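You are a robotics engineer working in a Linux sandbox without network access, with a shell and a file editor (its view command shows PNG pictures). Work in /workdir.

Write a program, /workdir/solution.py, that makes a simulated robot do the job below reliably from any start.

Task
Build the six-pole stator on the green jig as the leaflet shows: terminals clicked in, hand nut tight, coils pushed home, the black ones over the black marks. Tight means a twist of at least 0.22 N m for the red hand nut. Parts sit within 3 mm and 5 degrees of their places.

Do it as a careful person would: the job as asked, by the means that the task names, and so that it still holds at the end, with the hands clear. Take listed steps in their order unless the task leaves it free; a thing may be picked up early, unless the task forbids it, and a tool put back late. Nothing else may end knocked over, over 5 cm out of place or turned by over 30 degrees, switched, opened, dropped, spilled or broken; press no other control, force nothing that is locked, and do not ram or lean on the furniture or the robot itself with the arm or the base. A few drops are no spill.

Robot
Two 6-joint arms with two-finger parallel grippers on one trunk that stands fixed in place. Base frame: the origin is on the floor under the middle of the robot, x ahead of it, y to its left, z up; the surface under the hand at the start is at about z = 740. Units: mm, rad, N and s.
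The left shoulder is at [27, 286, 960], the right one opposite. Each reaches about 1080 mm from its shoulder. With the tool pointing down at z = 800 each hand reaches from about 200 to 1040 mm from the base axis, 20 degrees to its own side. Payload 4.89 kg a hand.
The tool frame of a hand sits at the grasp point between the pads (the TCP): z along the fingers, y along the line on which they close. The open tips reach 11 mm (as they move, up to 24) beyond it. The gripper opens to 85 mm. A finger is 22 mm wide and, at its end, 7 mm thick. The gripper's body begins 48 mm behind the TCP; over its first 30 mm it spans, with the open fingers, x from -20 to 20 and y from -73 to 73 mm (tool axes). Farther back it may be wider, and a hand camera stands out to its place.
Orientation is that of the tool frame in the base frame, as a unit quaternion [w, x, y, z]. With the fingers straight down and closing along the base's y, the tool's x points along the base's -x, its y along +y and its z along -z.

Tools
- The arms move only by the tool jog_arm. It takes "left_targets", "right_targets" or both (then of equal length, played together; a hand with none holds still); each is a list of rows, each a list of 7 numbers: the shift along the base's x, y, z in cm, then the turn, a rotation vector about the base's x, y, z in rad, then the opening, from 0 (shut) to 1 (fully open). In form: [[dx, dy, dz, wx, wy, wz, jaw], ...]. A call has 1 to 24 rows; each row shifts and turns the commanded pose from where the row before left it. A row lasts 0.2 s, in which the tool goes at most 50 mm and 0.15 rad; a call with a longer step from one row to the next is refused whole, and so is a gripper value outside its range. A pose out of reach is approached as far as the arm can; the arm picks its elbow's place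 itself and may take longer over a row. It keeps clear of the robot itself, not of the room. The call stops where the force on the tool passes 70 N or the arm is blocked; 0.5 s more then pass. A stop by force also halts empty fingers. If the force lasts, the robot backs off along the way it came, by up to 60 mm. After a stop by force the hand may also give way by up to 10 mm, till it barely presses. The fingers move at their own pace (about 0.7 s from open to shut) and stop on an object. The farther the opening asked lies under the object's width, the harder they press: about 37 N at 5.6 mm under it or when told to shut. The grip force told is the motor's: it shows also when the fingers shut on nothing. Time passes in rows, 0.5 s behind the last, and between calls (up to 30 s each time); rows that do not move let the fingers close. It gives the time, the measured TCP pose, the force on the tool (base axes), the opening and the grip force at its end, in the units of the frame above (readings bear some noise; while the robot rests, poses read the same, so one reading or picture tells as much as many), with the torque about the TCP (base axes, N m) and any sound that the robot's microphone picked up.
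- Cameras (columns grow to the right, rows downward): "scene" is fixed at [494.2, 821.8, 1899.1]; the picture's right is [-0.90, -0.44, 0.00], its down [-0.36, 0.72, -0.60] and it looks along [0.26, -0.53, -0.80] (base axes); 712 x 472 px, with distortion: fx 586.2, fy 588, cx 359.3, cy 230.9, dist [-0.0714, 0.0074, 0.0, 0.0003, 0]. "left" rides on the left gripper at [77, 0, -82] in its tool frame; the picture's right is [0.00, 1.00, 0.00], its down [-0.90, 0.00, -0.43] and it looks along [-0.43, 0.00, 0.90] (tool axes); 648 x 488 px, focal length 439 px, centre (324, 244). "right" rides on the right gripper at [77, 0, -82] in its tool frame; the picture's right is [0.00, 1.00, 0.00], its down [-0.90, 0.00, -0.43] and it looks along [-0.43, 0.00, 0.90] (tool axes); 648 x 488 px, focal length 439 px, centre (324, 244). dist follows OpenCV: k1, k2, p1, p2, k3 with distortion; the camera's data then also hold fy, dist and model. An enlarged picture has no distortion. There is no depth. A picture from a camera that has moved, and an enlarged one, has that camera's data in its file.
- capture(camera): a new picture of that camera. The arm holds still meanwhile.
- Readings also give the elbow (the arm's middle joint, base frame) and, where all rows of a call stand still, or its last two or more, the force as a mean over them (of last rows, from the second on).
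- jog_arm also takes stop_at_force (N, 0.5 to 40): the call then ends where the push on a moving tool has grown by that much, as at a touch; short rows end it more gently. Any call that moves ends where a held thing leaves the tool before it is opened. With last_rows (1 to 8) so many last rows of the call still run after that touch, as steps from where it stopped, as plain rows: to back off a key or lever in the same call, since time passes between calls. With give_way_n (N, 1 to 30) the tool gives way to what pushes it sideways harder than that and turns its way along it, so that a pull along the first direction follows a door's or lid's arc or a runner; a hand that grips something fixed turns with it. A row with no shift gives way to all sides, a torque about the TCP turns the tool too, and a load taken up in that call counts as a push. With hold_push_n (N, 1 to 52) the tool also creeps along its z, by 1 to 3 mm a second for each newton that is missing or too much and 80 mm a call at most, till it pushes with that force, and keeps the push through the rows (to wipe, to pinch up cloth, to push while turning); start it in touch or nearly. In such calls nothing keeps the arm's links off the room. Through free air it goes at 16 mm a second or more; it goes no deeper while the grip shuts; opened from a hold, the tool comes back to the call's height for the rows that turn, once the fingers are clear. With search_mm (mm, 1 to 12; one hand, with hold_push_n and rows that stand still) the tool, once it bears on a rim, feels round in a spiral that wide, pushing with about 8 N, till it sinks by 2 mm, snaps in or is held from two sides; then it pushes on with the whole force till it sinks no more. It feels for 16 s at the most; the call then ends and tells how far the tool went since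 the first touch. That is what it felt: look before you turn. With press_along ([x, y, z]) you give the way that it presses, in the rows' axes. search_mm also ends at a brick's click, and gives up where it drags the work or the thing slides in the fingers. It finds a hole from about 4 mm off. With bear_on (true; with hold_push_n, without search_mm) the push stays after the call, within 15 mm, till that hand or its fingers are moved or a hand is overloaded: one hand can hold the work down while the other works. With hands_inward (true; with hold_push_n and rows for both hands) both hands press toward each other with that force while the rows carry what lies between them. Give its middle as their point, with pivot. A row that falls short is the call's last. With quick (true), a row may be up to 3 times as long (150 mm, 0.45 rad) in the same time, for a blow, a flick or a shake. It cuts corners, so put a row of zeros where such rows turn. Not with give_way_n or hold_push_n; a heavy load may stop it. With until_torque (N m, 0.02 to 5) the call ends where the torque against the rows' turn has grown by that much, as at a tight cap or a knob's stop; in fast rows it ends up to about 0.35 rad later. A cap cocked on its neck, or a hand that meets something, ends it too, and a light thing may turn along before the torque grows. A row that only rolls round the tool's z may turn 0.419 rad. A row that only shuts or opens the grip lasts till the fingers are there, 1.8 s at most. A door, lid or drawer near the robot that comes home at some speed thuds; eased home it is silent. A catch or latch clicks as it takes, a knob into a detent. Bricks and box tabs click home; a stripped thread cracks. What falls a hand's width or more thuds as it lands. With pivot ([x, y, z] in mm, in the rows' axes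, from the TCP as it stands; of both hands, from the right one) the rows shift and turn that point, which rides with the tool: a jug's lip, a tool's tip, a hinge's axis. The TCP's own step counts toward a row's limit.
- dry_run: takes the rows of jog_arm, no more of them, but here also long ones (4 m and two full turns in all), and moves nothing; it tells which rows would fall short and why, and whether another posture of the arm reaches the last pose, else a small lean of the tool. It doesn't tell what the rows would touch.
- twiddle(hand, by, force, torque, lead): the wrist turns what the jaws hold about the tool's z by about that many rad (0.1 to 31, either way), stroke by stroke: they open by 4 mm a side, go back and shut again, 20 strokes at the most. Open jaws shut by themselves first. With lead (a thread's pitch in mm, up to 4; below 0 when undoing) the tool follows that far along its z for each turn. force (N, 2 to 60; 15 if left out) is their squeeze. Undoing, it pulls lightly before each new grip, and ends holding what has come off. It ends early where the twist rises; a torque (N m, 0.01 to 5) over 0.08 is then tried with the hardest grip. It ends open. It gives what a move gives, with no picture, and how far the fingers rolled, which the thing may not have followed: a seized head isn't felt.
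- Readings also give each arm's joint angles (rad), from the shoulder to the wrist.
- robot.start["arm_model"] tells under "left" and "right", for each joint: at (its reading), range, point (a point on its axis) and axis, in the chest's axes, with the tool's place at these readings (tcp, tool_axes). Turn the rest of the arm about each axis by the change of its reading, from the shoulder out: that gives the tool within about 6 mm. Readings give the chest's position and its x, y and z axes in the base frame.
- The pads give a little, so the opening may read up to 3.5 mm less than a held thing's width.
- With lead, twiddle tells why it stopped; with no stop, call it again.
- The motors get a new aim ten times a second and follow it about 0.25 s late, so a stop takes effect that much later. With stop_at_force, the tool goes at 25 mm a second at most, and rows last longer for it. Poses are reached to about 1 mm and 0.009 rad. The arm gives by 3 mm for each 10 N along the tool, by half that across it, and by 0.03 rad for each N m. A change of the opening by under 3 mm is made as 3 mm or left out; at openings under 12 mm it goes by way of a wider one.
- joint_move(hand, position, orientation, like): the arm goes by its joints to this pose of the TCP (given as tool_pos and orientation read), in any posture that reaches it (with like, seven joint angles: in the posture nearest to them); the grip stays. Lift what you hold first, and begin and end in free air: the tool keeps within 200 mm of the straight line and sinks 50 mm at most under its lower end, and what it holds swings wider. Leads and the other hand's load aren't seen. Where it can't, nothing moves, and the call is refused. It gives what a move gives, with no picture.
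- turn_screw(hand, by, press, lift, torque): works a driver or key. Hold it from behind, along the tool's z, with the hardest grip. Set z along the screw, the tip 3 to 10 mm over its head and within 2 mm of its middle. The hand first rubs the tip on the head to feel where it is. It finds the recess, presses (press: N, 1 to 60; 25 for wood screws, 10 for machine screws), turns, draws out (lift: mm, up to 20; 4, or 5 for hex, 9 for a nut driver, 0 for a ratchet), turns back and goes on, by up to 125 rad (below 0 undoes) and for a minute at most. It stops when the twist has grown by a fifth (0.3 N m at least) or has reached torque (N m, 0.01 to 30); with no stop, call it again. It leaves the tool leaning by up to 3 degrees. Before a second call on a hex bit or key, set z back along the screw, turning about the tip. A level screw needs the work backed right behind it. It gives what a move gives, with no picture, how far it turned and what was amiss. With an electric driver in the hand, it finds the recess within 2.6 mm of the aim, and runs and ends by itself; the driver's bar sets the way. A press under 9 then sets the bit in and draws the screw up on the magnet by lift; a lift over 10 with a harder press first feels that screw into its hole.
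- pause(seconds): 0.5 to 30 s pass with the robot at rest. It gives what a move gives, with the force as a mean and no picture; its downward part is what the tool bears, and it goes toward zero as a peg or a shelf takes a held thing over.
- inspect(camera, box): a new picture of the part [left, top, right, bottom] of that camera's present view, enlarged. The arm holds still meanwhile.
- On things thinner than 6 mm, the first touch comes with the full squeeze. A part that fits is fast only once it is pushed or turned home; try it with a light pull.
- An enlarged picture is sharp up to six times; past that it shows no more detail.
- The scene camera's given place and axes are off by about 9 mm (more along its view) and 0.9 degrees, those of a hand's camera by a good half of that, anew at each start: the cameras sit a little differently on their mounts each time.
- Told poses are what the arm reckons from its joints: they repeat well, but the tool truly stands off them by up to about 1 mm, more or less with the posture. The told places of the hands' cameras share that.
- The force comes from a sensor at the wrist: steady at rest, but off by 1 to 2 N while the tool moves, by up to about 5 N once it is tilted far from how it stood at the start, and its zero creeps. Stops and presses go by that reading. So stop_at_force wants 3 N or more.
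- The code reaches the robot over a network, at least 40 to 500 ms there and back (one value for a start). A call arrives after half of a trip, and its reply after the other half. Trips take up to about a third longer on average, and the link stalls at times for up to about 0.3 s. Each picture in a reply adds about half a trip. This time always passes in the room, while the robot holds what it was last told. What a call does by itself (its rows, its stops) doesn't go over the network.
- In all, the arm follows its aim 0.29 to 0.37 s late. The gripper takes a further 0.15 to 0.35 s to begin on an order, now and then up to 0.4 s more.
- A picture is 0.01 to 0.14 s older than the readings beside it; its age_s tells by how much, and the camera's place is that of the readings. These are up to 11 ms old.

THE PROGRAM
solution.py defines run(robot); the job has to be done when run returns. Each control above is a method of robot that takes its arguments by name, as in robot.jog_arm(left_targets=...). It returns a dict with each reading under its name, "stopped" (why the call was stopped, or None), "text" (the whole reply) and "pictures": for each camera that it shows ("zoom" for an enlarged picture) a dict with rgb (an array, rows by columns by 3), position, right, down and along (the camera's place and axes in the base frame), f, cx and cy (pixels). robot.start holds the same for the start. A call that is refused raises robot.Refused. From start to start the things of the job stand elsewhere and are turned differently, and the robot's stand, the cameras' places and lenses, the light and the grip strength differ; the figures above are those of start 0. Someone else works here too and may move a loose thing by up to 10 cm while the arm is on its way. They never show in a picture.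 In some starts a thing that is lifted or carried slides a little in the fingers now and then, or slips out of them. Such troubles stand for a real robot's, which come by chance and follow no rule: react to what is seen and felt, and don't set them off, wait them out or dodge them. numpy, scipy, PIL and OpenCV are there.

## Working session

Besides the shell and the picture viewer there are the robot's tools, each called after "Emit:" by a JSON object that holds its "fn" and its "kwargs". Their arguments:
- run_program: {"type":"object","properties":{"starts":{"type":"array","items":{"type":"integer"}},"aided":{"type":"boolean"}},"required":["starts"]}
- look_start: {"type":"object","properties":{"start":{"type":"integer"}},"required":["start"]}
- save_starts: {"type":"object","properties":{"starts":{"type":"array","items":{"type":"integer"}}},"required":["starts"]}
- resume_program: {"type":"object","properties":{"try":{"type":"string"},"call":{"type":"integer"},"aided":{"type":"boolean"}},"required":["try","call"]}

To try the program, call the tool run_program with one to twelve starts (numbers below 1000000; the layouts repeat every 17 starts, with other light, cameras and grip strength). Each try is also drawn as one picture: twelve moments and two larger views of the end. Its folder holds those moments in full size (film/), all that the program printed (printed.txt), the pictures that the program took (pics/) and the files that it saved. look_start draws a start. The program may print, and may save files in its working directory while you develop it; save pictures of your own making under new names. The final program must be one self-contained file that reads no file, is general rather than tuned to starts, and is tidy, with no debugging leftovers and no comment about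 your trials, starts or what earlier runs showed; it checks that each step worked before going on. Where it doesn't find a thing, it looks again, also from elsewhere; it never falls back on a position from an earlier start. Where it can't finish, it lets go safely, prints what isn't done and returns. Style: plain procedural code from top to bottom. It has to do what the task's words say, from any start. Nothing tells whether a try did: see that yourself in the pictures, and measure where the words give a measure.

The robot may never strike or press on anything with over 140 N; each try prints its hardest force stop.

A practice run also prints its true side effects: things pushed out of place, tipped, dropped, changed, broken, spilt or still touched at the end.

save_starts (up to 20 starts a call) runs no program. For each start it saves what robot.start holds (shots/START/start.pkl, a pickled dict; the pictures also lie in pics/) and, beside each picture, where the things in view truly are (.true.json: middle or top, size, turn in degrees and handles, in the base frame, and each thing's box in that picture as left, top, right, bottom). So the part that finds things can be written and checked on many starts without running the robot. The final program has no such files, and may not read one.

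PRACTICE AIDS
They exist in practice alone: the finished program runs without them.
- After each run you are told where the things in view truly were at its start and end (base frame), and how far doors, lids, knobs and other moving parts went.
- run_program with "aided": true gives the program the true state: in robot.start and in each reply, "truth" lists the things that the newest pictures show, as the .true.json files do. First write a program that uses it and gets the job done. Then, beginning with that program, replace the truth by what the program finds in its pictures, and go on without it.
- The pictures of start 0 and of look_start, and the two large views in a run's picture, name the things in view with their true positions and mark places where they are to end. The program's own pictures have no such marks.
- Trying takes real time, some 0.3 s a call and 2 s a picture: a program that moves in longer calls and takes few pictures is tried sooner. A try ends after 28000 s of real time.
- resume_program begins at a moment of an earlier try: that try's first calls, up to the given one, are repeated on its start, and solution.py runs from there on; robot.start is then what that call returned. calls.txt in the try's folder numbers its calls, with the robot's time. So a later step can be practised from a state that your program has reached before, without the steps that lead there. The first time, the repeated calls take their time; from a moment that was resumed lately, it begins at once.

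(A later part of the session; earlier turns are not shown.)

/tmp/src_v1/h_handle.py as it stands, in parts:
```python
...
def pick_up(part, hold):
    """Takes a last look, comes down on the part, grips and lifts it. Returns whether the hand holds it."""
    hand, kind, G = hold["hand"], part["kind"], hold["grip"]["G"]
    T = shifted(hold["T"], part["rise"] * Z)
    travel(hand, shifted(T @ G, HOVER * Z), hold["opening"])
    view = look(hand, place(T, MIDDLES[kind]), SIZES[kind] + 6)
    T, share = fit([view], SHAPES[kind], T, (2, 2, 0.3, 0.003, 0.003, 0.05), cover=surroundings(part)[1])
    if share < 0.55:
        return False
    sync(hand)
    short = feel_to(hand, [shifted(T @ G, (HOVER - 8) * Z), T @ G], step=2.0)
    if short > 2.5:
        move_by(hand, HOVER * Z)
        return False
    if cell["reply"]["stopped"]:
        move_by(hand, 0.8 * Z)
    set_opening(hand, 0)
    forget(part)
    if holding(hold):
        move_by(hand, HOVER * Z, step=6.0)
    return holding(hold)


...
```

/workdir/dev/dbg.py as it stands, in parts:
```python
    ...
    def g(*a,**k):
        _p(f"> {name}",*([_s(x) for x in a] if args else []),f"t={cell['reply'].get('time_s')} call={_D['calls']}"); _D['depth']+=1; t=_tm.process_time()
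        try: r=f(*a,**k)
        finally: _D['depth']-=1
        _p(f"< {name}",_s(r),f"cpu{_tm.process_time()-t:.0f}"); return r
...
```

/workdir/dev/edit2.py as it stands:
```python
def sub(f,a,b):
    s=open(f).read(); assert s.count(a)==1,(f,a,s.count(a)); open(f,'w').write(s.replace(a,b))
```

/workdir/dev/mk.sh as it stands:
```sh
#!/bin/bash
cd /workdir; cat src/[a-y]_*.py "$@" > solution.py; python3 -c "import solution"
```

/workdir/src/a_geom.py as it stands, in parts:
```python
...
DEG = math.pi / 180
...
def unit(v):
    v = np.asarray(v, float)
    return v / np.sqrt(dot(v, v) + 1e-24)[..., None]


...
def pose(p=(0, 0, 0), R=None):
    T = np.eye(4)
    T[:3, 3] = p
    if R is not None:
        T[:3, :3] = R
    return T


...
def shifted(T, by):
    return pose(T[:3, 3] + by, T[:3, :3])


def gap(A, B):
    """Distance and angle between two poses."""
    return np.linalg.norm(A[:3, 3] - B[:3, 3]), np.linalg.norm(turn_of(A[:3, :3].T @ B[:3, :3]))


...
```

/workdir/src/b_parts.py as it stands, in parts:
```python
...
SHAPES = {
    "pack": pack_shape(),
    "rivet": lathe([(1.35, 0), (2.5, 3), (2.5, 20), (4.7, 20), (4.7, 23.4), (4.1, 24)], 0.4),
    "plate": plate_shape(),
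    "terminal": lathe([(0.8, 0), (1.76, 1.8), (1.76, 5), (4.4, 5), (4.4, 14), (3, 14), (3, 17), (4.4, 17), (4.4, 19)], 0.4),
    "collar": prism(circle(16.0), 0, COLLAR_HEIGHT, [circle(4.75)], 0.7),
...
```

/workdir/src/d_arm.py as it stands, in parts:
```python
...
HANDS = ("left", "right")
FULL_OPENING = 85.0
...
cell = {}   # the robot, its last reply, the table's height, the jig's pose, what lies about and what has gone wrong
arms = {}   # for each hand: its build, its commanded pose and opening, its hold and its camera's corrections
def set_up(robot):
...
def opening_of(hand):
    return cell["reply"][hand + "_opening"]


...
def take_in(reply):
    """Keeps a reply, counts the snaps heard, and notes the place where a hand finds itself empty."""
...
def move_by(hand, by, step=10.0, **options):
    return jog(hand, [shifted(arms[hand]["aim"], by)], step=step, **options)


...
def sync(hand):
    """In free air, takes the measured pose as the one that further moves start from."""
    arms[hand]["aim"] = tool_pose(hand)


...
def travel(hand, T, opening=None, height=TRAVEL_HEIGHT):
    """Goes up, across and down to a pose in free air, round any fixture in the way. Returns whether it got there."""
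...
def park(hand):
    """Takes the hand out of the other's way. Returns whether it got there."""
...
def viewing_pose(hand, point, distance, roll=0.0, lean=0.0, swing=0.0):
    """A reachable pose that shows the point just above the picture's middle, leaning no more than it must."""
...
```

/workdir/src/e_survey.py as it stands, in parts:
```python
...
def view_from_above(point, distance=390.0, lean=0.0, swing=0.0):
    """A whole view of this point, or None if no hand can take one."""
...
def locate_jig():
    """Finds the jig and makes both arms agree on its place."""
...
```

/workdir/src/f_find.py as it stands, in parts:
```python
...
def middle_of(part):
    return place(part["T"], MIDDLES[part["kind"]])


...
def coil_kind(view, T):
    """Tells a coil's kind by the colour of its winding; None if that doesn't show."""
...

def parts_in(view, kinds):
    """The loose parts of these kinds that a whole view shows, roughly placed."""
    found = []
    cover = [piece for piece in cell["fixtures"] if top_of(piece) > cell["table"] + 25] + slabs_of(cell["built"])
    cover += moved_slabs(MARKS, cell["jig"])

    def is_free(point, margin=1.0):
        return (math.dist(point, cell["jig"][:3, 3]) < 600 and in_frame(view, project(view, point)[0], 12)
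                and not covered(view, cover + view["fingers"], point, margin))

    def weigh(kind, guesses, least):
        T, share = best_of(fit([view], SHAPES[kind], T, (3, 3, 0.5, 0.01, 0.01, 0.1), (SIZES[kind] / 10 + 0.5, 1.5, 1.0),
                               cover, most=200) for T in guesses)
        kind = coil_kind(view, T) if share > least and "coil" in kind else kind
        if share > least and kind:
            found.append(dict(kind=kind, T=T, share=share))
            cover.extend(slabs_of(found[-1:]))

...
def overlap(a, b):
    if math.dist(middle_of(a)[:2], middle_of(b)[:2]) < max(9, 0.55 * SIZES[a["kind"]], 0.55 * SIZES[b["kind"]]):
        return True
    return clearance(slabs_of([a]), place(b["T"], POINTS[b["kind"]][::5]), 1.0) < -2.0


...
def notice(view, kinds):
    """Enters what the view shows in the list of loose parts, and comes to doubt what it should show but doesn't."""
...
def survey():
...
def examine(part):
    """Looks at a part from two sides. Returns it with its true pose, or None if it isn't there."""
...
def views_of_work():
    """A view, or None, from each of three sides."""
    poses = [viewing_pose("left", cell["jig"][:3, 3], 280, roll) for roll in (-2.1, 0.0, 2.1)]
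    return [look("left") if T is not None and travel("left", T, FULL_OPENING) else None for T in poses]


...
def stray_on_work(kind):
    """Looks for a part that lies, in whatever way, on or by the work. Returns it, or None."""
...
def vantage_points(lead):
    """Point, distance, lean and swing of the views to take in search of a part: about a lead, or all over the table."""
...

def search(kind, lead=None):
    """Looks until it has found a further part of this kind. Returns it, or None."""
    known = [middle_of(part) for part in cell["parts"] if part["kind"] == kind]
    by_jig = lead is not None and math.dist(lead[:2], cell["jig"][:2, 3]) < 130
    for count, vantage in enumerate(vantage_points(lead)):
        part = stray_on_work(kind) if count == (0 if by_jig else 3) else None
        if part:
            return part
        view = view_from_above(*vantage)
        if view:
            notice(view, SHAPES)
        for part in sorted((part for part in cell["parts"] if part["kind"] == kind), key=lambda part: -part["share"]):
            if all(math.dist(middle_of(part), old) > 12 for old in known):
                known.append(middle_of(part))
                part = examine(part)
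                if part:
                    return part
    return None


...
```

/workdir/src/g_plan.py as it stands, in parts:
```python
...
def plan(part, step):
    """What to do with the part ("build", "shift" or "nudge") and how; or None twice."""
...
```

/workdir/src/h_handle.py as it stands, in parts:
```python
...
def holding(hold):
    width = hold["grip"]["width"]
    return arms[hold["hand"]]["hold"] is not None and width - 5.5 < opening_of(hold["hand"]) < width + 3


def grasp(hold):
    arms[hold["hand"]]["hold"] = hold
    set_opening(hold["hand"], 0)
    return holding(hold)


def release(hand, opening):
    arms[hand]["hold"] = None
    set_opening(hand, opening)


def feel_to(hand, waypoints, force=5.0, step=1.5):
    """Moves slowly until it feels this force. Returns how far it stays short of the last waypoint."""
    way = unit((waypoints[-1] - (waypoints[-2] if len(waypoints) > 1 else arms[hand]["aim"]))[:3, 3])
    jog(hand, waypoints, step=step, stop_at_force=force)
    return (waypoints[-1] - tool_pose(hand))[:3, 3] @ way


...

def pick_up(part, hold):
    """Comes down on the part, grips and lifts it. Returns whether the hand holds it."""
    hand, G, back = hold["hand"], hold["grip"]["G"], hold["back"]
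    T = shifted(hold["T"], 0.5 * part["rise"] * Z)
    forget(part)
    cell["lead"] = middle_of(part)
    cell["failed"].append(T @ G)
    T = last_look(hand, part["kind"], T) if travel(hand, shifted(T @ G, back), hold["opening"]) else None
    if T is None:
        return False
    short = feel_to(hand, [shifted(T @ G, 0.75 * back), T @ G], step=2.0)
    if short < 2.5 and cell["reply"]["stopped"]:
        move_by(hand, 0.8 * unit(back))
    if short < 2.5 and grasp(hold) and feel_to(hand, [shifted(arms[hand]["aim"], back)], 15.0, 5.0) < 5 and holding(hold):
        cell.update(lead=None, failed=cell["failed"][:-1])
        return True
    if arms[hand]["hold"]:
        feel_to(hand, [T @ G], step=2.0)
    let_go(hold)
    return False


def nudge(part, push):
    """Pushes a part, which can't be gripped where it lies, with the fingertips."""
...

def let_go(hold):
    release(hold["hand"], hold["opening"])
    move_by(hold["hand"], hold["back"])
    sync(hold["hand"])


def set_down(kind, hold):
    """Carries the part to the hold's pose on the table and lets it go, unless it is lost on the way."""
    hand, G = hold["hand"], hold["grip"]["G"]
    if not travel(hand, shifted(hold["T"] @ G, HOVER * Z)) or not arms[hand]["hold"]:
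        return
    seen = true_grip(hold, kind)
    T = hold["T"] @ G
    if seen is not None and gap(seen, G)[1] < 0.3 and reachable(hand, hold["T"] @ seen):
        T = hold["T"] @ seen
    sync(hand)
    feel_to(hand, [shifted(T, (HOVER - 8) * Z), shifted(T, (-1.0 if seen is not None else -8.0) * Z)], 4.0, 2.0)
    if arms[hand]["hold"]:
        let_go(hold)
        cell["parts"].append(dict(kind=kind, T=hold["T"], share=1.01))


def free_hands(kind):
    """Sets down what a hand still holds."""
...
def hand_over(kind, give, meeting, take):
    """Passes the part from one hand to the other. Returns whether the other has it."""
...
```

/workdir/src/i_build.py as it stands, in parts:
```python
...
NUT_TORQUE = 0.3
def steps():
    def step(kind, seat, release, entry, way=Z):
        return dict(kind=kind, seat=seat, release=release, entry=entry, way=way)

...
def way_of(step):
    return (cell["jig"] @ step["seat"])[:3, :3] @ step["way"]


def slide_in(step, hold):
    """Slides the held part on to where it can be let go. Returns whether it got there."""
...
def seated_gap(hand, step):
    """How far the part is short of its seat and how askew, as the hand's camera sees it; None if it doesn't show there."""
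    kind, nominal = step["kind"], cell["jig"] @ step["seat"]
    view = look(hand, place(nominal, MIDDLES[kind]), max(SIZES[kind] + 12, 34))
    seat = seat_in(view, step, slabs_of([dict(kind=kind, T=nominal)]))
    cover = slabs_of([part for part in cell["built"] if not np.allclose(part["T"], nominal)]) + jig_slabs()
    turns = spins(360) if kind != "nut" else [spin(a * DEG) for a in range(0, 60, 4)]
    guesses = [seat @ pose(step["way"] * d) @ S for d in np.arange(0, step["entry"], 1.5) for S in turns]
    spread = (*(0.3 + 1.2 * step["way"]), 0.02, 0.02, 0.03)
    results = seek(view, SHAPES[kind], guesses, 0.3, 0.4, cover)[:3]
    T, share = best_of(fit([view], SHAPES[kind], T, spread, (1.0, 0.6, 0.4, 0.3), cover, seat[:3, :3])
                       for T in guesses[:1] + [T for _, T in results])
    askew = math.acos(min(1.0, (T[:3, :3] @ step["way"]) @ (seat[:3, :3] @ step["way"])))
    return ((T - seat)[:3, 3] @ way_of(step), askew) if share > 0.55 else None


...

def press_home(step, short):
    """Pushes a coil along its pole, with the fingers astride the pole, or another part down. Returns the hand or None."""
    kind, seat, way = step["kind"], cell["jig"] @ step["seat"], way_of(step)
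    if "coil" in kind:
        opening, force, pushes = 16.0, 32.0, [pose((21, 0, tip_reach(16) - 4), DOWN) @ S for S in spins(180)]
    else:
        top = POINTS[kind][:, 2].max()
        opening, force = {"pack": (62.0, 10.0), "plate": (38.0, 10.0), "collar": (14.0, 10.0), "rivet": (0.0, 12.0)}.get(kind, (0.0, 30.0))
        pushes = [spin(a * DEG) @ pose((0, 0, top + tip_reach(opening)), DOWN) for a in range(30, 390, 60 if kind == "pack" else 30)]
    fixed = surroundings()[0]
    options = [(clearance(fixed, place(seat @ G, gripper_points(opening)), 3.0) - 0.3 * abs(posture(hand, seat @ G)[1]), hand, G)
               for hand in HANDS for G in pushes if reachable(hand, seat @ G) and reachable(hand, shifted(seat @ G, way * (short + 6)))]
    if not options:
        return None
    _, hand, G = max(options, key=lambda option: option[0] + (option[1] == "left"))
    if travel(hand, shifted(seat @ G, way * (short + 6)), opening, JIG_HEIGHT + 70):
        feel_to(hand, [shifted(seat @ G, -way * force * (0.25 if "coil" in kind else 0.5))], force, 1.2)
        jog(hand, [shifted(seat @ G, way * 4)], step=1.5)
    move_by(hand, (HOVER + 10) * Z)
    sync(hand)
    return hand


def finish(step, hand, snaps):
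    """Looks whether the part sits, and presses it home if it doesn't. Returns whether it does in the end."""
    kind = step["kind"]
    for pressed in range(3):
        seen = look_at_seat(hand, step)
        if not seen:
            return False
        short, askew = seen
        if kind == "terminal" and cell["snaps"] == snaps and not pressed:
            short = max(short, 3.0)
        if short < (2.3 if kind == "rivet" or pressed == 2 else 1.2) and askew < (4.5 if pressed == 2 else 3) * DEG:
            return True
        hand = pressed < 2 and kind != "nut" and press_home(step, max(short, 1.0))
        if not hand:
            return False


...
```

```bash
cd /workdir && for s in 7 8 10 16; do grep -h -B2 -A9 "> tighten" runs/015_start$s/trace.txt | grep -v "^ *[<>] \(tighten\|slide\|finish\)" | cut -c1-330; echo; done | head -44; python3 - <<'E'
import re,glob,collections,numpy as np
d=collections.defaultdict(list); g=collections.defaultdict(list)
for f in glob.glob('/workdir/runs/015_start*/trace.txt'):
    best=0
    for l in open(f):
        m=re.search(r'fit\[seated_gap\] (.*) v(\d+) share (\S+)',l)
        if m: best=max(best,float(m[3])); k=m[1]
        m=re.search(r'< seated_gap \((\S+), (\S+)\)',l)
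        if m: d[k].append(best); g[k].append(float(m[1])); best=0
for k,v in d.items(): print(k,len(v),np.percentile(v,[0,10,50]).round(2),np.percentile(g[k],[0,10,50,90,100]).round(2))
E
```

```text
  #441 jog_arm left {'stop_at_force': 4.0} pos[820.1, 200.3, 861.0] F[0.8, 0.3, -1.6] M[0.02, -0.03, 0.0] open 32.0 g29.0 stop=None 
  #442 twiddle left {'hand': 'left', 'by': 31, 'force': 15, 'torque': 0.3, 'lead': 1.25} pos[820.0, 199.8, 857.9] F[-0.5, 0.1, 0.1] M[-0.03, -0.08, -0.02] open 48.4 g0.1 stop=None fingers rolled: 17.977 | strokes: 7
  #443 twiddle left {'hand': 'left', 'by': 31, 'force': 15, 'torque': 0.3, 'lead': 1.25} pos[820.4, 200.2, 855.6] F[-0.2, 0.1, 0.1] M[-0.02, -0.03, -0.02] open 48.4 g0.2 stop=None fingers rolled: 15.708 | strokes: 6
  #444 twiddle left {'hand': 'left', 'by': 31, 'force': 15, 'torque': 0.3, 'lead': 1.25} pos[820.0, 199.8, 855.7] F[-0.5, 0.3, 0.0] M[-0.06, -0.07, -0.02] open 48.4 g0.0 stop=the twist at the wrist rose to the torque asked for fingers rolled: 4.433 | strokes: 4 | stopped: the twist at the wrist rose to the torque asked for
 #445 jog_arm left {} pos[820.0, 199.8, 855.6] F[-0.6, 0.3, -0.1] M[-0.06, -0.09, -0.02] open 48.4 g0.1 stop=None 
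  > seated_gap left <step nut [ 0.  0. 40.]> t=1209.5 call=446
   fit[seat_in] jig v172 share 0.99 moved [ 0.15 -0.08  0.08] [ 0.   0.  -0.1]
   fit[seated_gap] nut v172 share 0.44 moved [-0.04 -0.   -0.28] [-0.   0.1  0.4]

  #452 jog_arm left {'stop_at_force': 4.0} pos[770.2, 100.3, 861.6] F[-0.5, 0.8, 0.7] M[-0.04, -0.01, 0.03] open 31.9 g21.8 stop=None 
  #453 twiddle left {'hand': 'left', 'by': 31, 'force': 15, 'torque': 0.3, 'lead': 1.25} pos[770.0, 100.0, 858.4] F[0.2, 0.6, 0.6] M[-0.12, 0.01, 0.04] open 48.5 g0.1 stop=None fingers rolled: 18.151 | strokes: 7
  #454 twiddle left {'hand': 'left', 'by': 31, 'force': 15, 'torque': 0.3, 'lead': 1.25} pos[769.9, 100.9, 855.9] F[-0.3, -0.1, 0.6] M[-0.01, -0.08, 0.02] open 48.5 g0.2 stop=None fingers rolled: 15.708 | strokes: 6
  #455 twiddle left {'hand': 'left', 'by': 31, 'force': 15, 'torque': 0.3, 'lead': 1.25} pos[770.4, 100.0, 855.6] F[-0.2, 0.0, 0.3] M[0.0, -0.06, 0.03] open 48.5 g0.0 stop=the twist at the wrist rose to the torque asked for fingers rolled: 3.997 | strokes: 4 | stopped: the twist at the wrist rose to the torque asked for
 #456 jog_arm left {} pos[770.4, 100.0, 855.6] F[-0.2, 0.0, 0.4] M[-0.02, -0.06, 0.04] open 48.5 g0.1 stop=None 
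  > seated_gap left <step nut [ 0.  0. 40.]> t=1308.1 call=457
   fit[seat_in] jig v169 share 1.00 moved [-0.04 -0.08  0.  ] [-0.  0. -0.]
   fit[seated_gap] nut v169 share 0.55 moved [-0.08  0.04 -0.06] [ 0.  -0.1  2.3]

  #463 jog_arm left {'stop_at_force': 4.0} pos[819.9, 150.3, 861.5] F[-0.1, -0.7, 0.6] M[0.11, 0.06, 0.0] open 32.0 g29.2 stop=stopped in row 10 (left hand): the force on the tool changed by as much as was asked; the commanded pose now lies on the row's line, as far along as the tool got stopped in row 10 (left hand): the force 
  #464 twiddle left {'hand': 'left', 'by': 31, 'force': 15, 'torque': 0.3, 'lead': 1.25} pos[819.9, 150.0, 858.3] F[-0.4, -0.7, 0.4] M[0.1, -0.07, -0.02] open 48.5 g0.0 stop=None fingers rolled: 17.977 | strokes: 7
  #465 twiddle left {'hand': 'left', 'by': 31, 'force': 15, 'torque': 0.3, 'lead': 1.25} pos[820.3, 150.2, 855.3] F[0.2, -0.6, 0.5] M[0.09, 0.01, 0.0] open 48.5 g0.1 stop=None fingers rolled: 15.708 | strokes: 6
  #466 twiddle left {'hand': 'left', 'by': 31, 'force': 15, 'torque': 0.3, 'lead': 1.25} pos[820.0, 150.1, 854.0] F[-0.2, -0.8, 0.6] M[0.12, -0.04, -0.02] open 48.5 g0.0 stop=the twist at the wrist rose to the torque asked for fingers rolled: 4.503 | strokes: 4 | stopped: the twist at the wrist rose to the torque asked for
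 #467 jog_arm left {} pos[820.0, 150.1, 854.0] F[-0.3, -0.9, 0.8] M[0.14, -0.05, -0.02] open 48.5 g0.1 stop=None 
  > seated_gap left <step nut [ 0.  0. 40.]> t=1307.1 call=468
   fit[seat_in] jig v176 share 1.00 moved [ 0.18 -0.02  0.11] [-0.   0.  -0.1]
   fit[seated_gap] nut v176 share 0.97 moved [ 0.01  0.08 -0.3 ] [ 0.   0.1 -0.1]

  #389 jog_arm left {'stop_at_force': 4.0} pos[670.0, 49.5, 862.8] F[0.4, 0.1, -0.1] M[0.03, 0.08, 0.01] open 31.9 g36.7 stop=None 
  #390 twiddle left {'hand': 'left', 'by': 31, 'force': 15, 'torque': 0.3, 'lead': 1.25} pos[669.7, 49.9, 859.4] F[0.2, 0.7, -0.6] M[-0.08, 0.03, 0.0] open 48.1 g0.1 stop=None fingers rolled: 18.151 | strokes: 7
  #391 twiddle left {'hand': 'left', 'by': 31, 'force': 15, 'torque': 0.3, 'lead': 1.25} pos[669.5, 50.0, 855.9] F[-0.2, 0.1, -0.2] M[-0.01, -0.03, 0.0] open 48.1 g0.2 stop=None fingers rolled: 15.708 | strokes: 6
  #392 twiddle left {'hand': 'left', 'by': 31, 'force': 15, 'torque': 0.3, 'lead': 1.25} pos[670.3, 49.9, 855.2] F[0.2, 0.1, -0.4] M[-0.02, 0.04, -0.02] open 48.1 g0.0 stop=the twist at the wrist rose to the torque asked for fingers rolled: 4.468 | strokes: 4 | stopped: the twist at the wrist rose to the torque asked for
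 #393 jog_arm left {} pos[670.3, 49.9, 855.2] F[0.4, 0.1, -0.7] M[-0.02, 0.07, -0.02] open 48.1 g0.0 stop=None 
  > seated_gap left <step nut [ 0.  0. 40.]> t=1122.2 call=394
   fit[seat_in] jig v152 share 0.95 moved [ 0.1  -0.14  0.04] [-0.  0.  0.]
   fit[seated_gap] nut v152 share 0.50 moved [ 0.04  0.22 -0.26] [-0.2  0.1 -0.6]

pack 28 [0.8  0.9  0.95] [-0.03  0.02  0.06  0.16  0.18]
rivet 27 [0.84 0.95 0.99] [0.07 0.15 0.58 1.35 1.91]
plate 9 [0.88 0.89 0.92] [0.63 0.66 0.76 0.8  0.85]
terminal 33 [0.89 0.91 0.93] [-0.14 -0.07  0.26  1.07  1.93]
collar 9 [0.9  0.92 0.94] [-0.53 -0.43 -0.15  0.17  0.33]
nut 9 [0.95 0.96 0.97] [-0.3  -0.22 -0.1  -0.06 -0.03]
black coil 26 [0.83 0.91 0.96] [-0.36 -0.28  0.89  1.66  1.79]
copper coil 47 [0.88 0.93 0.98] [-0.61 -0.17  0.8   1.91  2.03]
```

```bash
cd /workdir && python3 - <<'E'
exec(open('/workdir/dev/edit2.py').read())
F='/workdir/src/f_find.py'
sub(F,'''def parts_in(view, kinds):
    """The loose parts of these kinds that a whole view shows, roughly placed."""''','''def parts_in(view, kinds, rigour=1.0):
    """The loose parts of these kinds that a whole view shows, roughly placed. With less rigour, poor fits count too."""''')
sub(F,'''        kind = coil_kind(view, T) if share > least and "coil" in kind else kind
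        if share > least and kind:
''','''        kind = coil_kind(view, T) if share > rigour * least and "coil" in kind else kind
        if share > rigour * least and kind:
''')
s=open(F).read()
a=s.index('def search(kind')
s=s[:a]+'''def hunches(view, kind):
    """What may be a part of this kind that leans on something, and so fits no resting pose well."""
    found = [part for part in parts_in(view, [kind], 0.45) if part["kind"] == kind]
    found = [part for part in found if not any(overlap(old, part) for old in cell["parts"] if old["share"] > 0.7)]
    return sorted(found, key=lambda part: -part["share"])[:2]


def search(kind, lead=None):
    """Looks until it has found a further part of this kind. Returns it, or None."""
    known = [middle_of(part) for part in cell["parts"] if part["kind"] == kind]
    by_jig = lead is not None and math.dist(lead[:2], cell["jig"][:2, 3]) < 130
    doubtful = []
    for count, vantage in enumerate(vantage_points(lead)):
        part = stray_on_work(kind) if count == (0 if by_jig else 3) else None
        if part:
            return part
        view = view_from_above(*vantage)
        if view:
            notice(view, SHAPES)
            doubtful += hunches(view, kind)
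        candidates = sorted((part for part in cell["parts"] if part["kind"] == kind), key=lambda part: -part["share"])
        if count % 4 == 2:
            candidates, doubtful = candidates + sorted(doubtful, key=lambda part: -part["share"])[:3], []
        for part in candidates:
            if all(math.dist(middle_of(part), old) > 12 for old in known):
                known.append(middle_of(part))
                part = examine(part)
                if part:
                    return part
    return None


def find_part(kind):
    """The next part of this kind, looked at closely; one that has gone astray comes first. None if there is none."""
    lead, cell["lead"] = cell["lead"], None
    part = None if lead is None else search(kind, lead) or search(kind)
    for _ in range(8):
        known = [part for part in cell["parts"] if part["kind"] == kind]
        if part or not known:
            break
        part = examine(max(known, key=lambda part: part["share"]))
    return part or search(kind)
'''
open(F,'w').write(s)

H='/workdir/src/h_handle.py'
sub(H,'''def pick_up(part, hold):''','''def let_go(hold):
    release(hold["hand"], hold["opening"])
    move_by(hold["hand"], hold["back"])
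    sync(hold["hand"])


def lift(hold):
    """Grips what lies between the fingers and lifts it. Lets go of it, where it was, if that fails."""
    hand, start = hold["hand"], arms[hold["hand"]]["aim"]
    if grasp(hold) and feel_to(hand, [shifted(start, hold["back"])], 15.0, 5.0) < 5 and holding(hold):
        return True
    if arms[hand]["hold"] and gap(start, arms[hand]["aim"])[0] > 1:
        feel_to(hand, [start], step=2.0)
    let_go(hold)
    return False


def pick_up(part, hold):''')
sub(H,'''    if short < 2.5 and cell["reply"]["stopped"]:
        move_by(hand, 0.8 * unit(back))
    if short < 2.5 and grasp(hold) and feel_to(hand, [shifted(arms[hand]["aim"], back)], 15.0, 5.0) < 5 and holding(hold):
        cell.update(lead=None, failed=cell["failed"][:-1])
        return True
    if arms[hand]["hold"]:
        feel_to(hand, [T @ G], step=2.0)
    let_go(hold)
    return False
''','''    if short > 2.5:
        let_go(hold)
        return False
    if cell["reply"]["stopped"]:
        move_by(hand, 0.8 * unit(back))
    if not lift(hold):
        return False
    cell.update(lead=None, failed=cell["failed"][:-1])
    return True
''')
s=open(H).read()
a=s.rindex('def let_go(hold)'); b=s.index('def set_down(')
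s=s[:a]+s[b:]
open(H,'w').write(s)

I='/workdir/src/i_build.py'
s=open(I).read()
a=s.index('    askew = math.acos(min(1.0'); b=s.index('def press_home')
s=s[:a]+'''    short = (T - seat)[:3, 3] @ way_of(step)
    askew = math.acos(min(1.0, (T[:3, :3] @ step["way"]) @ (seat[:3, :3] @ step["way"])))
    return (short, askew) if share > 0.66 and short > -2.0 else None


def look_at_seat(hand, step):
    """Like seated_gap, from where this hand is, if one is given, and then from other sides until the part shows."""
    part = dict(kind=step["kind"], T=cell["jig"] @ step["seat"])
    seen = hand and seated_gap(hand, step)
    for hand, lean, swing in (("left", 0.1, 0.0), ("right", 0.1, 0.0), ("left", 0.4, 1.5), ("left", 0.4, -1.5)):
        T = None if seen else viewing_pose(hand, middle_of(part), 210, 0.0, lean, swing)
        if T is not None and travel(hand, T, FULL_OPENING):
            seen = seated_gap(hand, step)
    return seen


def twist(hand, sense):
    """Turns the nut on (1) or off (-1) until the turning ends by itself. Returns why it did, or ""."""
    arms[hand]["hold"] = None
    for _ in range(5):
        take_in(cell["robot"].twiddle(hand=hand, by=31 * sense, lead=1.25 * sense, torque=NUT_TORQUE if sense > 0 else 1.0))
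        sync(hand)
        arms[hand]["opening"] = opening_of(hand)
        if cell["reply"]["stopped"]:
            break
    return cell["reply"]["stopped"] or ""


def screw_on(step, hold):
    """Runs the nut down the stud and makes it tight. If it doesn't end up so, takes it off again and returns False."""
    tight = "torque asked" in twist(hold["hand"], 1)
    seen = tight and seated_gap(hold["hand"], step)
    if tight and (not seen or seen[0] < 2.0):
        return True
    twist(hold["hand"], -1)
    if lift(hold):
        cell["lead"] = None
    return False


'''+s[b:]
a=s.index('def finish(')
s=s[:a]+'''def finish(step, hand, home=True):
    """Looks whether the part sits, and presses it if it doesn't, or isn't known to be home. Returns whether it sits."""
    kind = step["kind"]
    for pressed in range(3):
        seen = look_at_seat(hand, step)
        if not seen:
            return False
        short, askew = seen
        lenient = pressed == 2 or kind in ("rivet", "nut")
        if (home or pressed) and short < (2.3 if lenient else 1.2) and askew < (4.5 if lenient else 2.5) * DEG:
            return True
        hand = pressed < 2 and kind != "nut" and press_home(step, max(short, 1.0 if home else 3.0))
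        if not hand:
            return False


def seat_part(step, hold):
    """Brings the held part into its seat and makes it fast. Returns whether it sits."""
    hand, kind, snaps = hold["hand"], step["kind"], cell["snaps"]
    if not slide_in(step, hold):
        if arms[hand]["hold"]:
            cell["failed"].append(hold["T"] @ hold["grip"]["G"])
            return False
        fell_in = kind != "nut" and math.dist(cell["lead"][:2], (cell["jig"] @ step["seat"])[:2, 3]) < 35
        return fell_in and finish(step, None, kind != "terminal" and "coil" not in kind)
    cell["lead"] = cell["jig"][:3, 3]
    if kind == "nut" and not screw_on(step, hold):
        return False
    let_go(hold)
    if "coil" in kind:
        hand = press_home(step, step["release"]) or hand
    return finish(step, hand, kind != "terminal" or cell["snaps"] > snaps)


def try_step(step):
    """Finds a part for the step and builds it in, or moves it to where that can be done. Returns whether it sits."""
    part = find_part(step["kind"])
    if part is None:
        return None
    use, how = plan(part, step)
    if use is None:
        part["share"] = 0.6
        cell["failed"].append(pose(middle_of(part)))
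    elif use == "nudge":
        nudge(part, how)
    elif pick_up(part, how[0]):
        if use == "build":
            return (len(how) == 2 or hand_over(step["kind"], *how)) and seat_part(step, how[-1])
        set_down(step["kind"], how[1])
    return False


def do_step(step):
    """Tries the step anew after any mishap, as long as a part is to be found. Returns whether the part sits."""
    cell.update(record=views_of_work(), failed=[])
    for _ in range(14):
        try:
            done = try_step(step)
        except cell["robot"].Refused:
            done = False
        free_hands(step["kind"])
        if done:
            cell["built"].append(dict(kind=step["kind"], T=cell["jig"] @ step["seat"], step=step))
            cell["lead"] = None
        if done or done is None:
            return bool(done)
    return False


def build():
    """Does the steps in their order and checks the coils, which sit loosely, once more. Returns what isn't done."""
    to_do = steps()
    while to_do and do_step(to_do[0]):
        to_do.pop(0)
    for part in [] if to_do else [part for part in cell["built"] if "coil" in part["kind"]]:
        if not finish(part["step"], "left"):
            cell["built"] = [other_part for other_part in cell["built"] if other_part is not part]
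            if not do_step(part["step"]):
                to_do.append(part["step"])
    return [step["kind"] for step in to_do]


def run(robot):
    set_up(robot)
    if locate_jig():
        survey()
        left_over = build()
        print("Not done: " + ", ".join(left_over) if left_over else "The stator is built.")
    else:
        print("Nothing is done: the jig wasn't found.")
    for hand in HANDS:
        park(hand)
'''
open(I,'w').write(s)
E
sed -n '/^def press_home/,/^def finish/p' src/i_build.py
```

```text
def press_home(step, short):
    """Pushes a coil along its pole, with the fingers astride the pole, or another part down. Returns the hand or None."""
    kind, seat, way = step["kind"], cell["jig"] @ step["seat"], way_of(step)
    if "coil" in kind:
        opening, force, pushes = 16.0, 32.0, [pose((21, 0, tip_reach(16) - 4), DOWN) @ S for S in spins(180)]
    else:
        top = POINTS[kind][:, 2].max()
        opening, force = {"pack": (62.0, 10.0), "plate": (38.0, 10.0), "collar": (14.0, 10.0), "rivet": (0.0, 12.0)}.get(kind, (0.0, 30.0))
        pushes = [spin(a * DEG) @ pose((0, 0, top + tip_reach(opening)), DOWN) for a in range(30, 390, 60 if kind == "pack" else 30)]
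    fixed = surroundings()[0]
    options = [(clearance(fixed, place(seat @ G, gripper_points(opening)), 3.0) - 0.3 * abs(posture(hand, seat @ G)[1]), hand, G)
               for hand in HANDS for G in pushes if reachable(hand, seat @ G) and reachable(hand, shifted(seat @ G, way * (short + 6)))]
    if not options:
        return None
    _, hand, G = max(options, key=lambda option: option[0] + (option[1] == "left"))
    if travel(hand, shifted(seat @ G, way * (short + 6)), opening, JIG_HEIGHT + 70):
        feel_to(hand, [shifted(seat @ G, -way * force * (0.25 if "coil" in kind else 0.5))], force, 1.2)
        jog(hand, [shifted(seat @ G, way * 4)], step=1.5)
    move_by(hand, (HOVER + 10) * Z)
    sync(hand)
    return hand


def finish(step, hand, home=True):
```

```bash
cd /workdir && ls && wc -l src/*.py && dev/mk.sh dev/dbg.py && python3 -c "import solution" && cat src/i_build.py
```

```text
dev
pics
runs
shots
solution.py
src
start0
   230 src/a_geom.py
   152 src/b_parts.py
   171 src/c_fit.py
   194 src/d_arm.py
   107 src/e_survey.py
   519 src/f_find.py
   266 src/g_plan.py
   171 src/h_handle.py
   256 src/i_build.py
  2066 total


# ----------------------------------------------------------------------------
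# Building. A step gives a part's seat in the jig's frame, the way in the seat's
# frame from which it comes, and at what distances it is let go and first meets
# the work.
# ----------------------------------------------------------------------------

NUT_TORQUE = 0.3


def steps():
    def step(kind, seat, release, entry, way=Z):
        return dict(kind=kind, seat=seat, release=release, entry=entry, way=way)

    return ([step("pack", pose(k * PACK_HEIGHT * Z), 2.0, MANDREL_TOP - k * PACK_HEIGHT) for k in range(3)]
            + [step("rivet", pose(hole + (STACK_TOP - 20) * Z), 9.0, 20.0) for hole in RIVET_HOLES]
            + [step("plate", pose(STACK_TOP * Z), 0.0, MANDREL_TOP - STACK_TOP)]
            + [step("terminal", pose(hole + (PLATE_TOP - 5) * Z), 0.0, 5.0) for hole in TERMINAL_HOLES]
            + [step("collar", pose(PLATE_TOP * Z), 6.0, STUD_TOP - PLATE_TOP),
               step("nut", pose(COLLAR_TOP * Z), STUD_TOP - COLLAR_TOP - 2, STUD_TOP - COLLAR_TOP)]
            + [step("copper coil" if angle % 180 else "black coil", spin(angle * DEG) @ pose((38, 0, STACK_TOP / 2)), 7.0, 25.0, X)
               for angle in (0, 180, 60, 120, 240, 300)])


def seat_in(view, step, cover):
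    """The step's seat as this view shows the work that is to take the part."""
    taker = {"rivet": "pack", "terminal": "plate", "black coil": "pack", "copper coil": "pack"}.get(step["kind"])
    base = [part for part in cell["built"] if part["kind"] == taker][-1:]
    shape, T = (SHAPES[taker], base[0]["T"]) if base else (JIG, cell["jig"])
    cover = cover + slabs_of([part for part in cell["built"] if not base or part is not base[0]])
    cover += jig_slabs() if base else []
    found, share = fit([view], shape, T, (1.0, 1.0, 0.5, 0.002, 0.002, 0.02 if base else 0.005), (1.6, 1.0, 0.6, 0.4, 0.3), cover)
    return (found @ inverse(T) if share > 0.4 else np.eye(4)) @ cell["jig"] @ step["seat"]


def line_up(step, hold):
    """Brings the part just before its seat, by looking at both. Returns the tool's pose for the seated part."""
    hand, kind = hold["hand"], step["kind"]
    variant = pose(-step["way"] * step["release"]) @ inverse(cell["jig"] @ step["seat"]) @ hold["T"]
    before = pose(step["way"] * (step["entry"] + 4.0))
    seat, G = cell["jig"] @ step["seat"], hold["grip"]["G"]
    arrived = travel(hand, lifted(seat @ before @ variant @ G, TRAVEL_HEIGHT))
    G = true_grip(hold, kind) if arrived and holding(hold) else None
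    if G is None:
        return None
    sync(hand)
    for attempt in range(4):
        target = seat @ before @ variant @ G
        if not reachable(hand, target, 0.995):
            return None
        rise = max(0.0, arms[hand]["aim"][2, 3] - target[2, 3]) if attempt == 0 else 0.0
        if feel_to(hand, [shifted(target, rise * Z), target], 6.0, 5.0) > 3.0 or not holding(hold):
            return None
        view = look(hand, place(seat, MIDDLES[kind] + step["way"] * step["entry"] * 0.7), max(SIZES[kind] + 12, 34))
        T, share = held_pose(view, kind, G)
        if share < 0.45:
            return None
        G = inverse(T) @ view["tool"]
        seat = seat_in(view, step, slabs_of([dict(kind=kind, T=T)]))
        sync(hand)
        miss = inverse(seat @ before @ variant) @ T
        if np.linalg.norm(np.cross(miss[:3, 3], variant[:3, :3].T @ step["way"])) < 1.2 and gap(miss, np.eye(4))[1] < 2.5 * DEG:
            break
    return seat @ variant @ G


def way_of(step):
    return (cell["jig"] @ step["seat"])[:3, :3] @ step["way"]


def slide_in(step, hold):
    """Slides the held part on to where it can be let go. Returns whether it got there."""
    hand, way = hold["hand"], way_of(step)
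    for attempt in range(3):
        seated = line_up(step, hold)
        if seated is None:
            return False
        beyond, force = {"terminal": (9.0, 26.0), "plate": (2.0, 6.0), "nut": (4.0, 4.0)}.get(step["kind"], (0.0, 8.0))
        short = feel_to(hand, [shifted(seated, way * (step["entry"] + 1.0)), shifted(seated, way * (step["release"] - beyond))],
                        force, 1.2) - beyond
        if not holding(hold):
            return False
        if short < (2.5 if step["kind"] == "nut" else 1.5):
            return True
        jog(hand, [shifted(seated, way * (step["entry"] + 4.0))], step=4.0)
    return False


def seated_gap(hand, step):
    """How far the part is short of its seat and how askew, as the hand's camera sees it; None if it doesn't show there."""
    kind, nominal = step["kind"], cell["jig"] @ step["seat"]
    view = look(hand, place(nominal, MIDDLES[kind]), max(SIZES[kind] + 12, 34))
    seat = seat_in(view, step, slabs_of([dict(kind=kind, T=nominal)]))
    cover = slabs_of([part for part in cell["built"] if not np.allclose(part["T"], nominal)]) + jig_slabs()
    turns = spins(360) if kind != "nut" else [spin(a * DEG) for a in range(0, 60, 4)]
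    guesses = [seat @ pose(step["way"] * d) @ S for d in np.arange(0, step["entry"], 1.5) for S in turns]
    spread = (*(0.3 + 1.2 * step["way"]), 0.02, 0.02, 0.03)
    results = seek(view, SHAPES[kind], guesses, 0.3, 0.4, cover)[:3]
    T, share = best_of(fit([view], SHAPES[kind], T, spread, (1.0, 0.6, 0.4, 0.3), cover, seat[:3, :3])
                       for T in guesses[:1] + [T for _, T in results])
    short = (T - seat)[:3, 3] @ way_of(step)
    askew = math.acos(min(1.0, (T[:3, :3] @ step["way"]) @ (seat[:3, :3] @ step["way"])))
    return (short, askew) if share > 0.66 and short > -2.0 else None


def look_at_seat(hand, step):
    """Like seated_gap, from where this hand is, if one is given, and then from other sides until the part shows."""
    part = dict(kind=step["kind"], T=cell["jig"] @ step["seat"])
    seen = hand and seated_gap(hand, step)
    for hand, lean, swing in (("left", 0.1, 0.0), ("right", 0.1, 0.0), ("left", 0.4, 1.5), ("left", 0.4, -1.5)):
        T = None if seen else viewing_pose(hand, middle_of(part), 210, 0.0, lean, swing)
        if T is not None and travel(hand, T, FULL_OPENING):
            seen = seated_gap(hand, step)
    return seen


def twist(hand, sense):
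    """Turns the nut on (1) or off (-1) until the turning ends by itself. Returns why it did, or ""."""
    arms[hand]["hold"] = None
    for _ in range(5):
        take_in(cell["robot"].twiddle(hand=hand, by=31 * sense, lead=1.25 * sense, torque=NUT_TORQUE if sense > 0 else 1.0))
        sync(hand)
        arms[hand]["opening"] = opening_of(hand)
        if cell["reply"]["stopped"]:
            break
    return cell["reply"]["stopped"] or ""


def screw_on(step, hold):
    """Runs the nut down the stud and makes it tight. If it doesn't end up so, takes it off again and returns False."""
    tight = "torque asked" in twist(hold["hand"], 1)
    seen = tight and seated_gap(hold["hand"], step)
    if tight and (not seen or seen[0] < 2.0):
        return True
    twist(hold["hand"], -1)
    if lift(hold):
        cell["lead"] = None
    return False


def press_home(step, short):
    """Pushes a coil along its pole, with the fingers astride the pole, or another part down. Returns the hand or None."""
    kind, seat, way = step["kind"], cell["jig"] @ step["seat"], way_of(step)
    if "coil" in kind:
        opening, force, pushes = 16.0, 32.0, [pose((21, 0, tip_reach(16) - 4), DOWN) @ S for S in spins(180)]
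    else:
        top = POINTS[kind][:, 2].max()
        opening, force = {"pack": (62.0, 10.0), "plate": (38.0, 10.0), "collar": (14.0, 10.0), "rivet": (0.0, 12.0)}.get(kind, (0.0, 30.0))
        pushes = [spin(a * DEG) @ pose((0, 0, top + tip_reach(opening)), DOWN) for a in range(30, 390, 60 if kind == "pack" else 30)]
    fixed = surroundings()[0]
    options = [(clearance(fixed, place(seat @ G, gripper_points(opening)), 3.0) - 0.3 * abs(posture(hand, seat @ G)[1]), hand, G)
               for hand in HANDS for G in pushes if reachable(hand, seat @ G) and reachable(hand, shifted(seat @ G, way * (short + 6)))]
    if not options:
        return None
    _, hand, G = max(options, key=lambda option: option[0] + (option[1] == "left"))
    if travel(hand, shifted(seat @ G, way * (short + 6)), opening, JIG_HEIGHT + 70):
        feel_to(hand, [shifted(seat @ G, -way * force * (0.25 if "coil" in kind else 0.5))], force, 1.2)
        jog(hand, [shifted(seat @ G, way * 4)], step=1.5)
    move_by(hand, (HOVER + 10) * Z)
    sync(hand)
    return hand


def finish(step, hand, home=True):
    """Looks whether the part sits, and presses it if it doesn't, or isn't known to be home. Returns whether it sits."""
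    kind = step["kind"]
    for pressed in range(3):
        seen = look_at_seat(hand, step)
        if not seen:
            return False
        short, askew = seen
        lenient = pressed == 2 or kind in ("rivet", "nut")
        if (home or pressed) and short < (2.3 if lenient else 1.2) and askew < (4.5 if lenient else 2.5) * DEG:
            return True
        hand = pressed < 2 and kind != "nut" and press_home(step, max(short, 1.0 if home else 3.0))
        if not hand:
            return False


def seat_part(step, hold):
    """Brings the held part into its seat and makes it fast. Returns whether it sits."""
    hand, kind, snaps = hold["hand"], step["kind"], cell["snaps"]
    if not slide_in(step, hold):
        if arms[hand]["hold"]:
            cell["failed"].append(hold["T"] @ hold["grip"]["G"])
            return False
        fell_in = kind != "nut" and math.dist(cell["lead"][:2], (cell["jig"] @ step["seat"])[:2, 3]) < 35
        return fell_in and finish(step, None, kind != "terminal" and "coil" not in kind)
    cell["lead"] = cell["jig"][:3, 3]
    if kind == "nut" and not screw_on(step, hold):
        return False
    let_go(hold)
    if "coil" in kind:
        hand = press_home(step, step["release"]) or hand
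    return finish(step, hand, kind != "terminal" or cell["snaps"] > snaps)


def try_step(step):
    """Finds a part for the step and builds it in, or moves it to where that can be done. Returns whether it sits."""
    part = find_part(step["kind"])
    if part is None:
        return None
    use, how = plan(part, step)
    if use is None:
        part["share"] = 0.6
        cell["failed"].append(pose(middle_of(part)))
    elif use == "nudge":
        nudge(part, how)
    elif pick_up(part, how[0]):
        if use == "build":
            return (len(how) == 2 or hand_over(step["kind"], *how)) and seat_part(step, how[-1])
        set_down(step["kind"], how[1])
    return False


def do_step(step):
    """Tries the step anew after any mishap, as long as a part is to be found. Returns whether the part sits."""
    cell.update(record=views_of_work(), failed=[])
    for _ in range(14):
        try:
            done = try_step(step)
        except cell["robot"].Refused:
            done = False
        free_hands(step["kind"])
        if done:
            cell["built"].append(dict(kind=step["kind"], T=cell["jig"] @ step["seat"], step=step))
            cell["lead"] = None
        if done or done is None:
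            return bool(done)
    return False


def build():
    """Does the steps in their order and checks the coils, which sit loosely, once more. Returns what isn't done."""
    to_do = steps()
    while to_do and do_step(to_do[0]):
        to_do.pop(0)
    for part in [] if to_do else [part for part in cell["built"] if "coil" in part["kind"]]:
        if not finish(part["step"], "left"):
            cell["built"] = [other_part for other_part in cell["built"] if other_part is not part]
            if not do_step(part["step"]):
                to_do.append(part["step"])
    return [step["kind"] for step in to_do]


def run(robot):
    set_up(robot)
    if locate_jig():
        survey()
        left_over = build()
        print("Not done: " + ", ".join(left_over) if left_over else "The stator is built.")
    else:
        print("Nothing is done: the jig wasn't found.")
    for hand in HANDS:
        park(hand)
```

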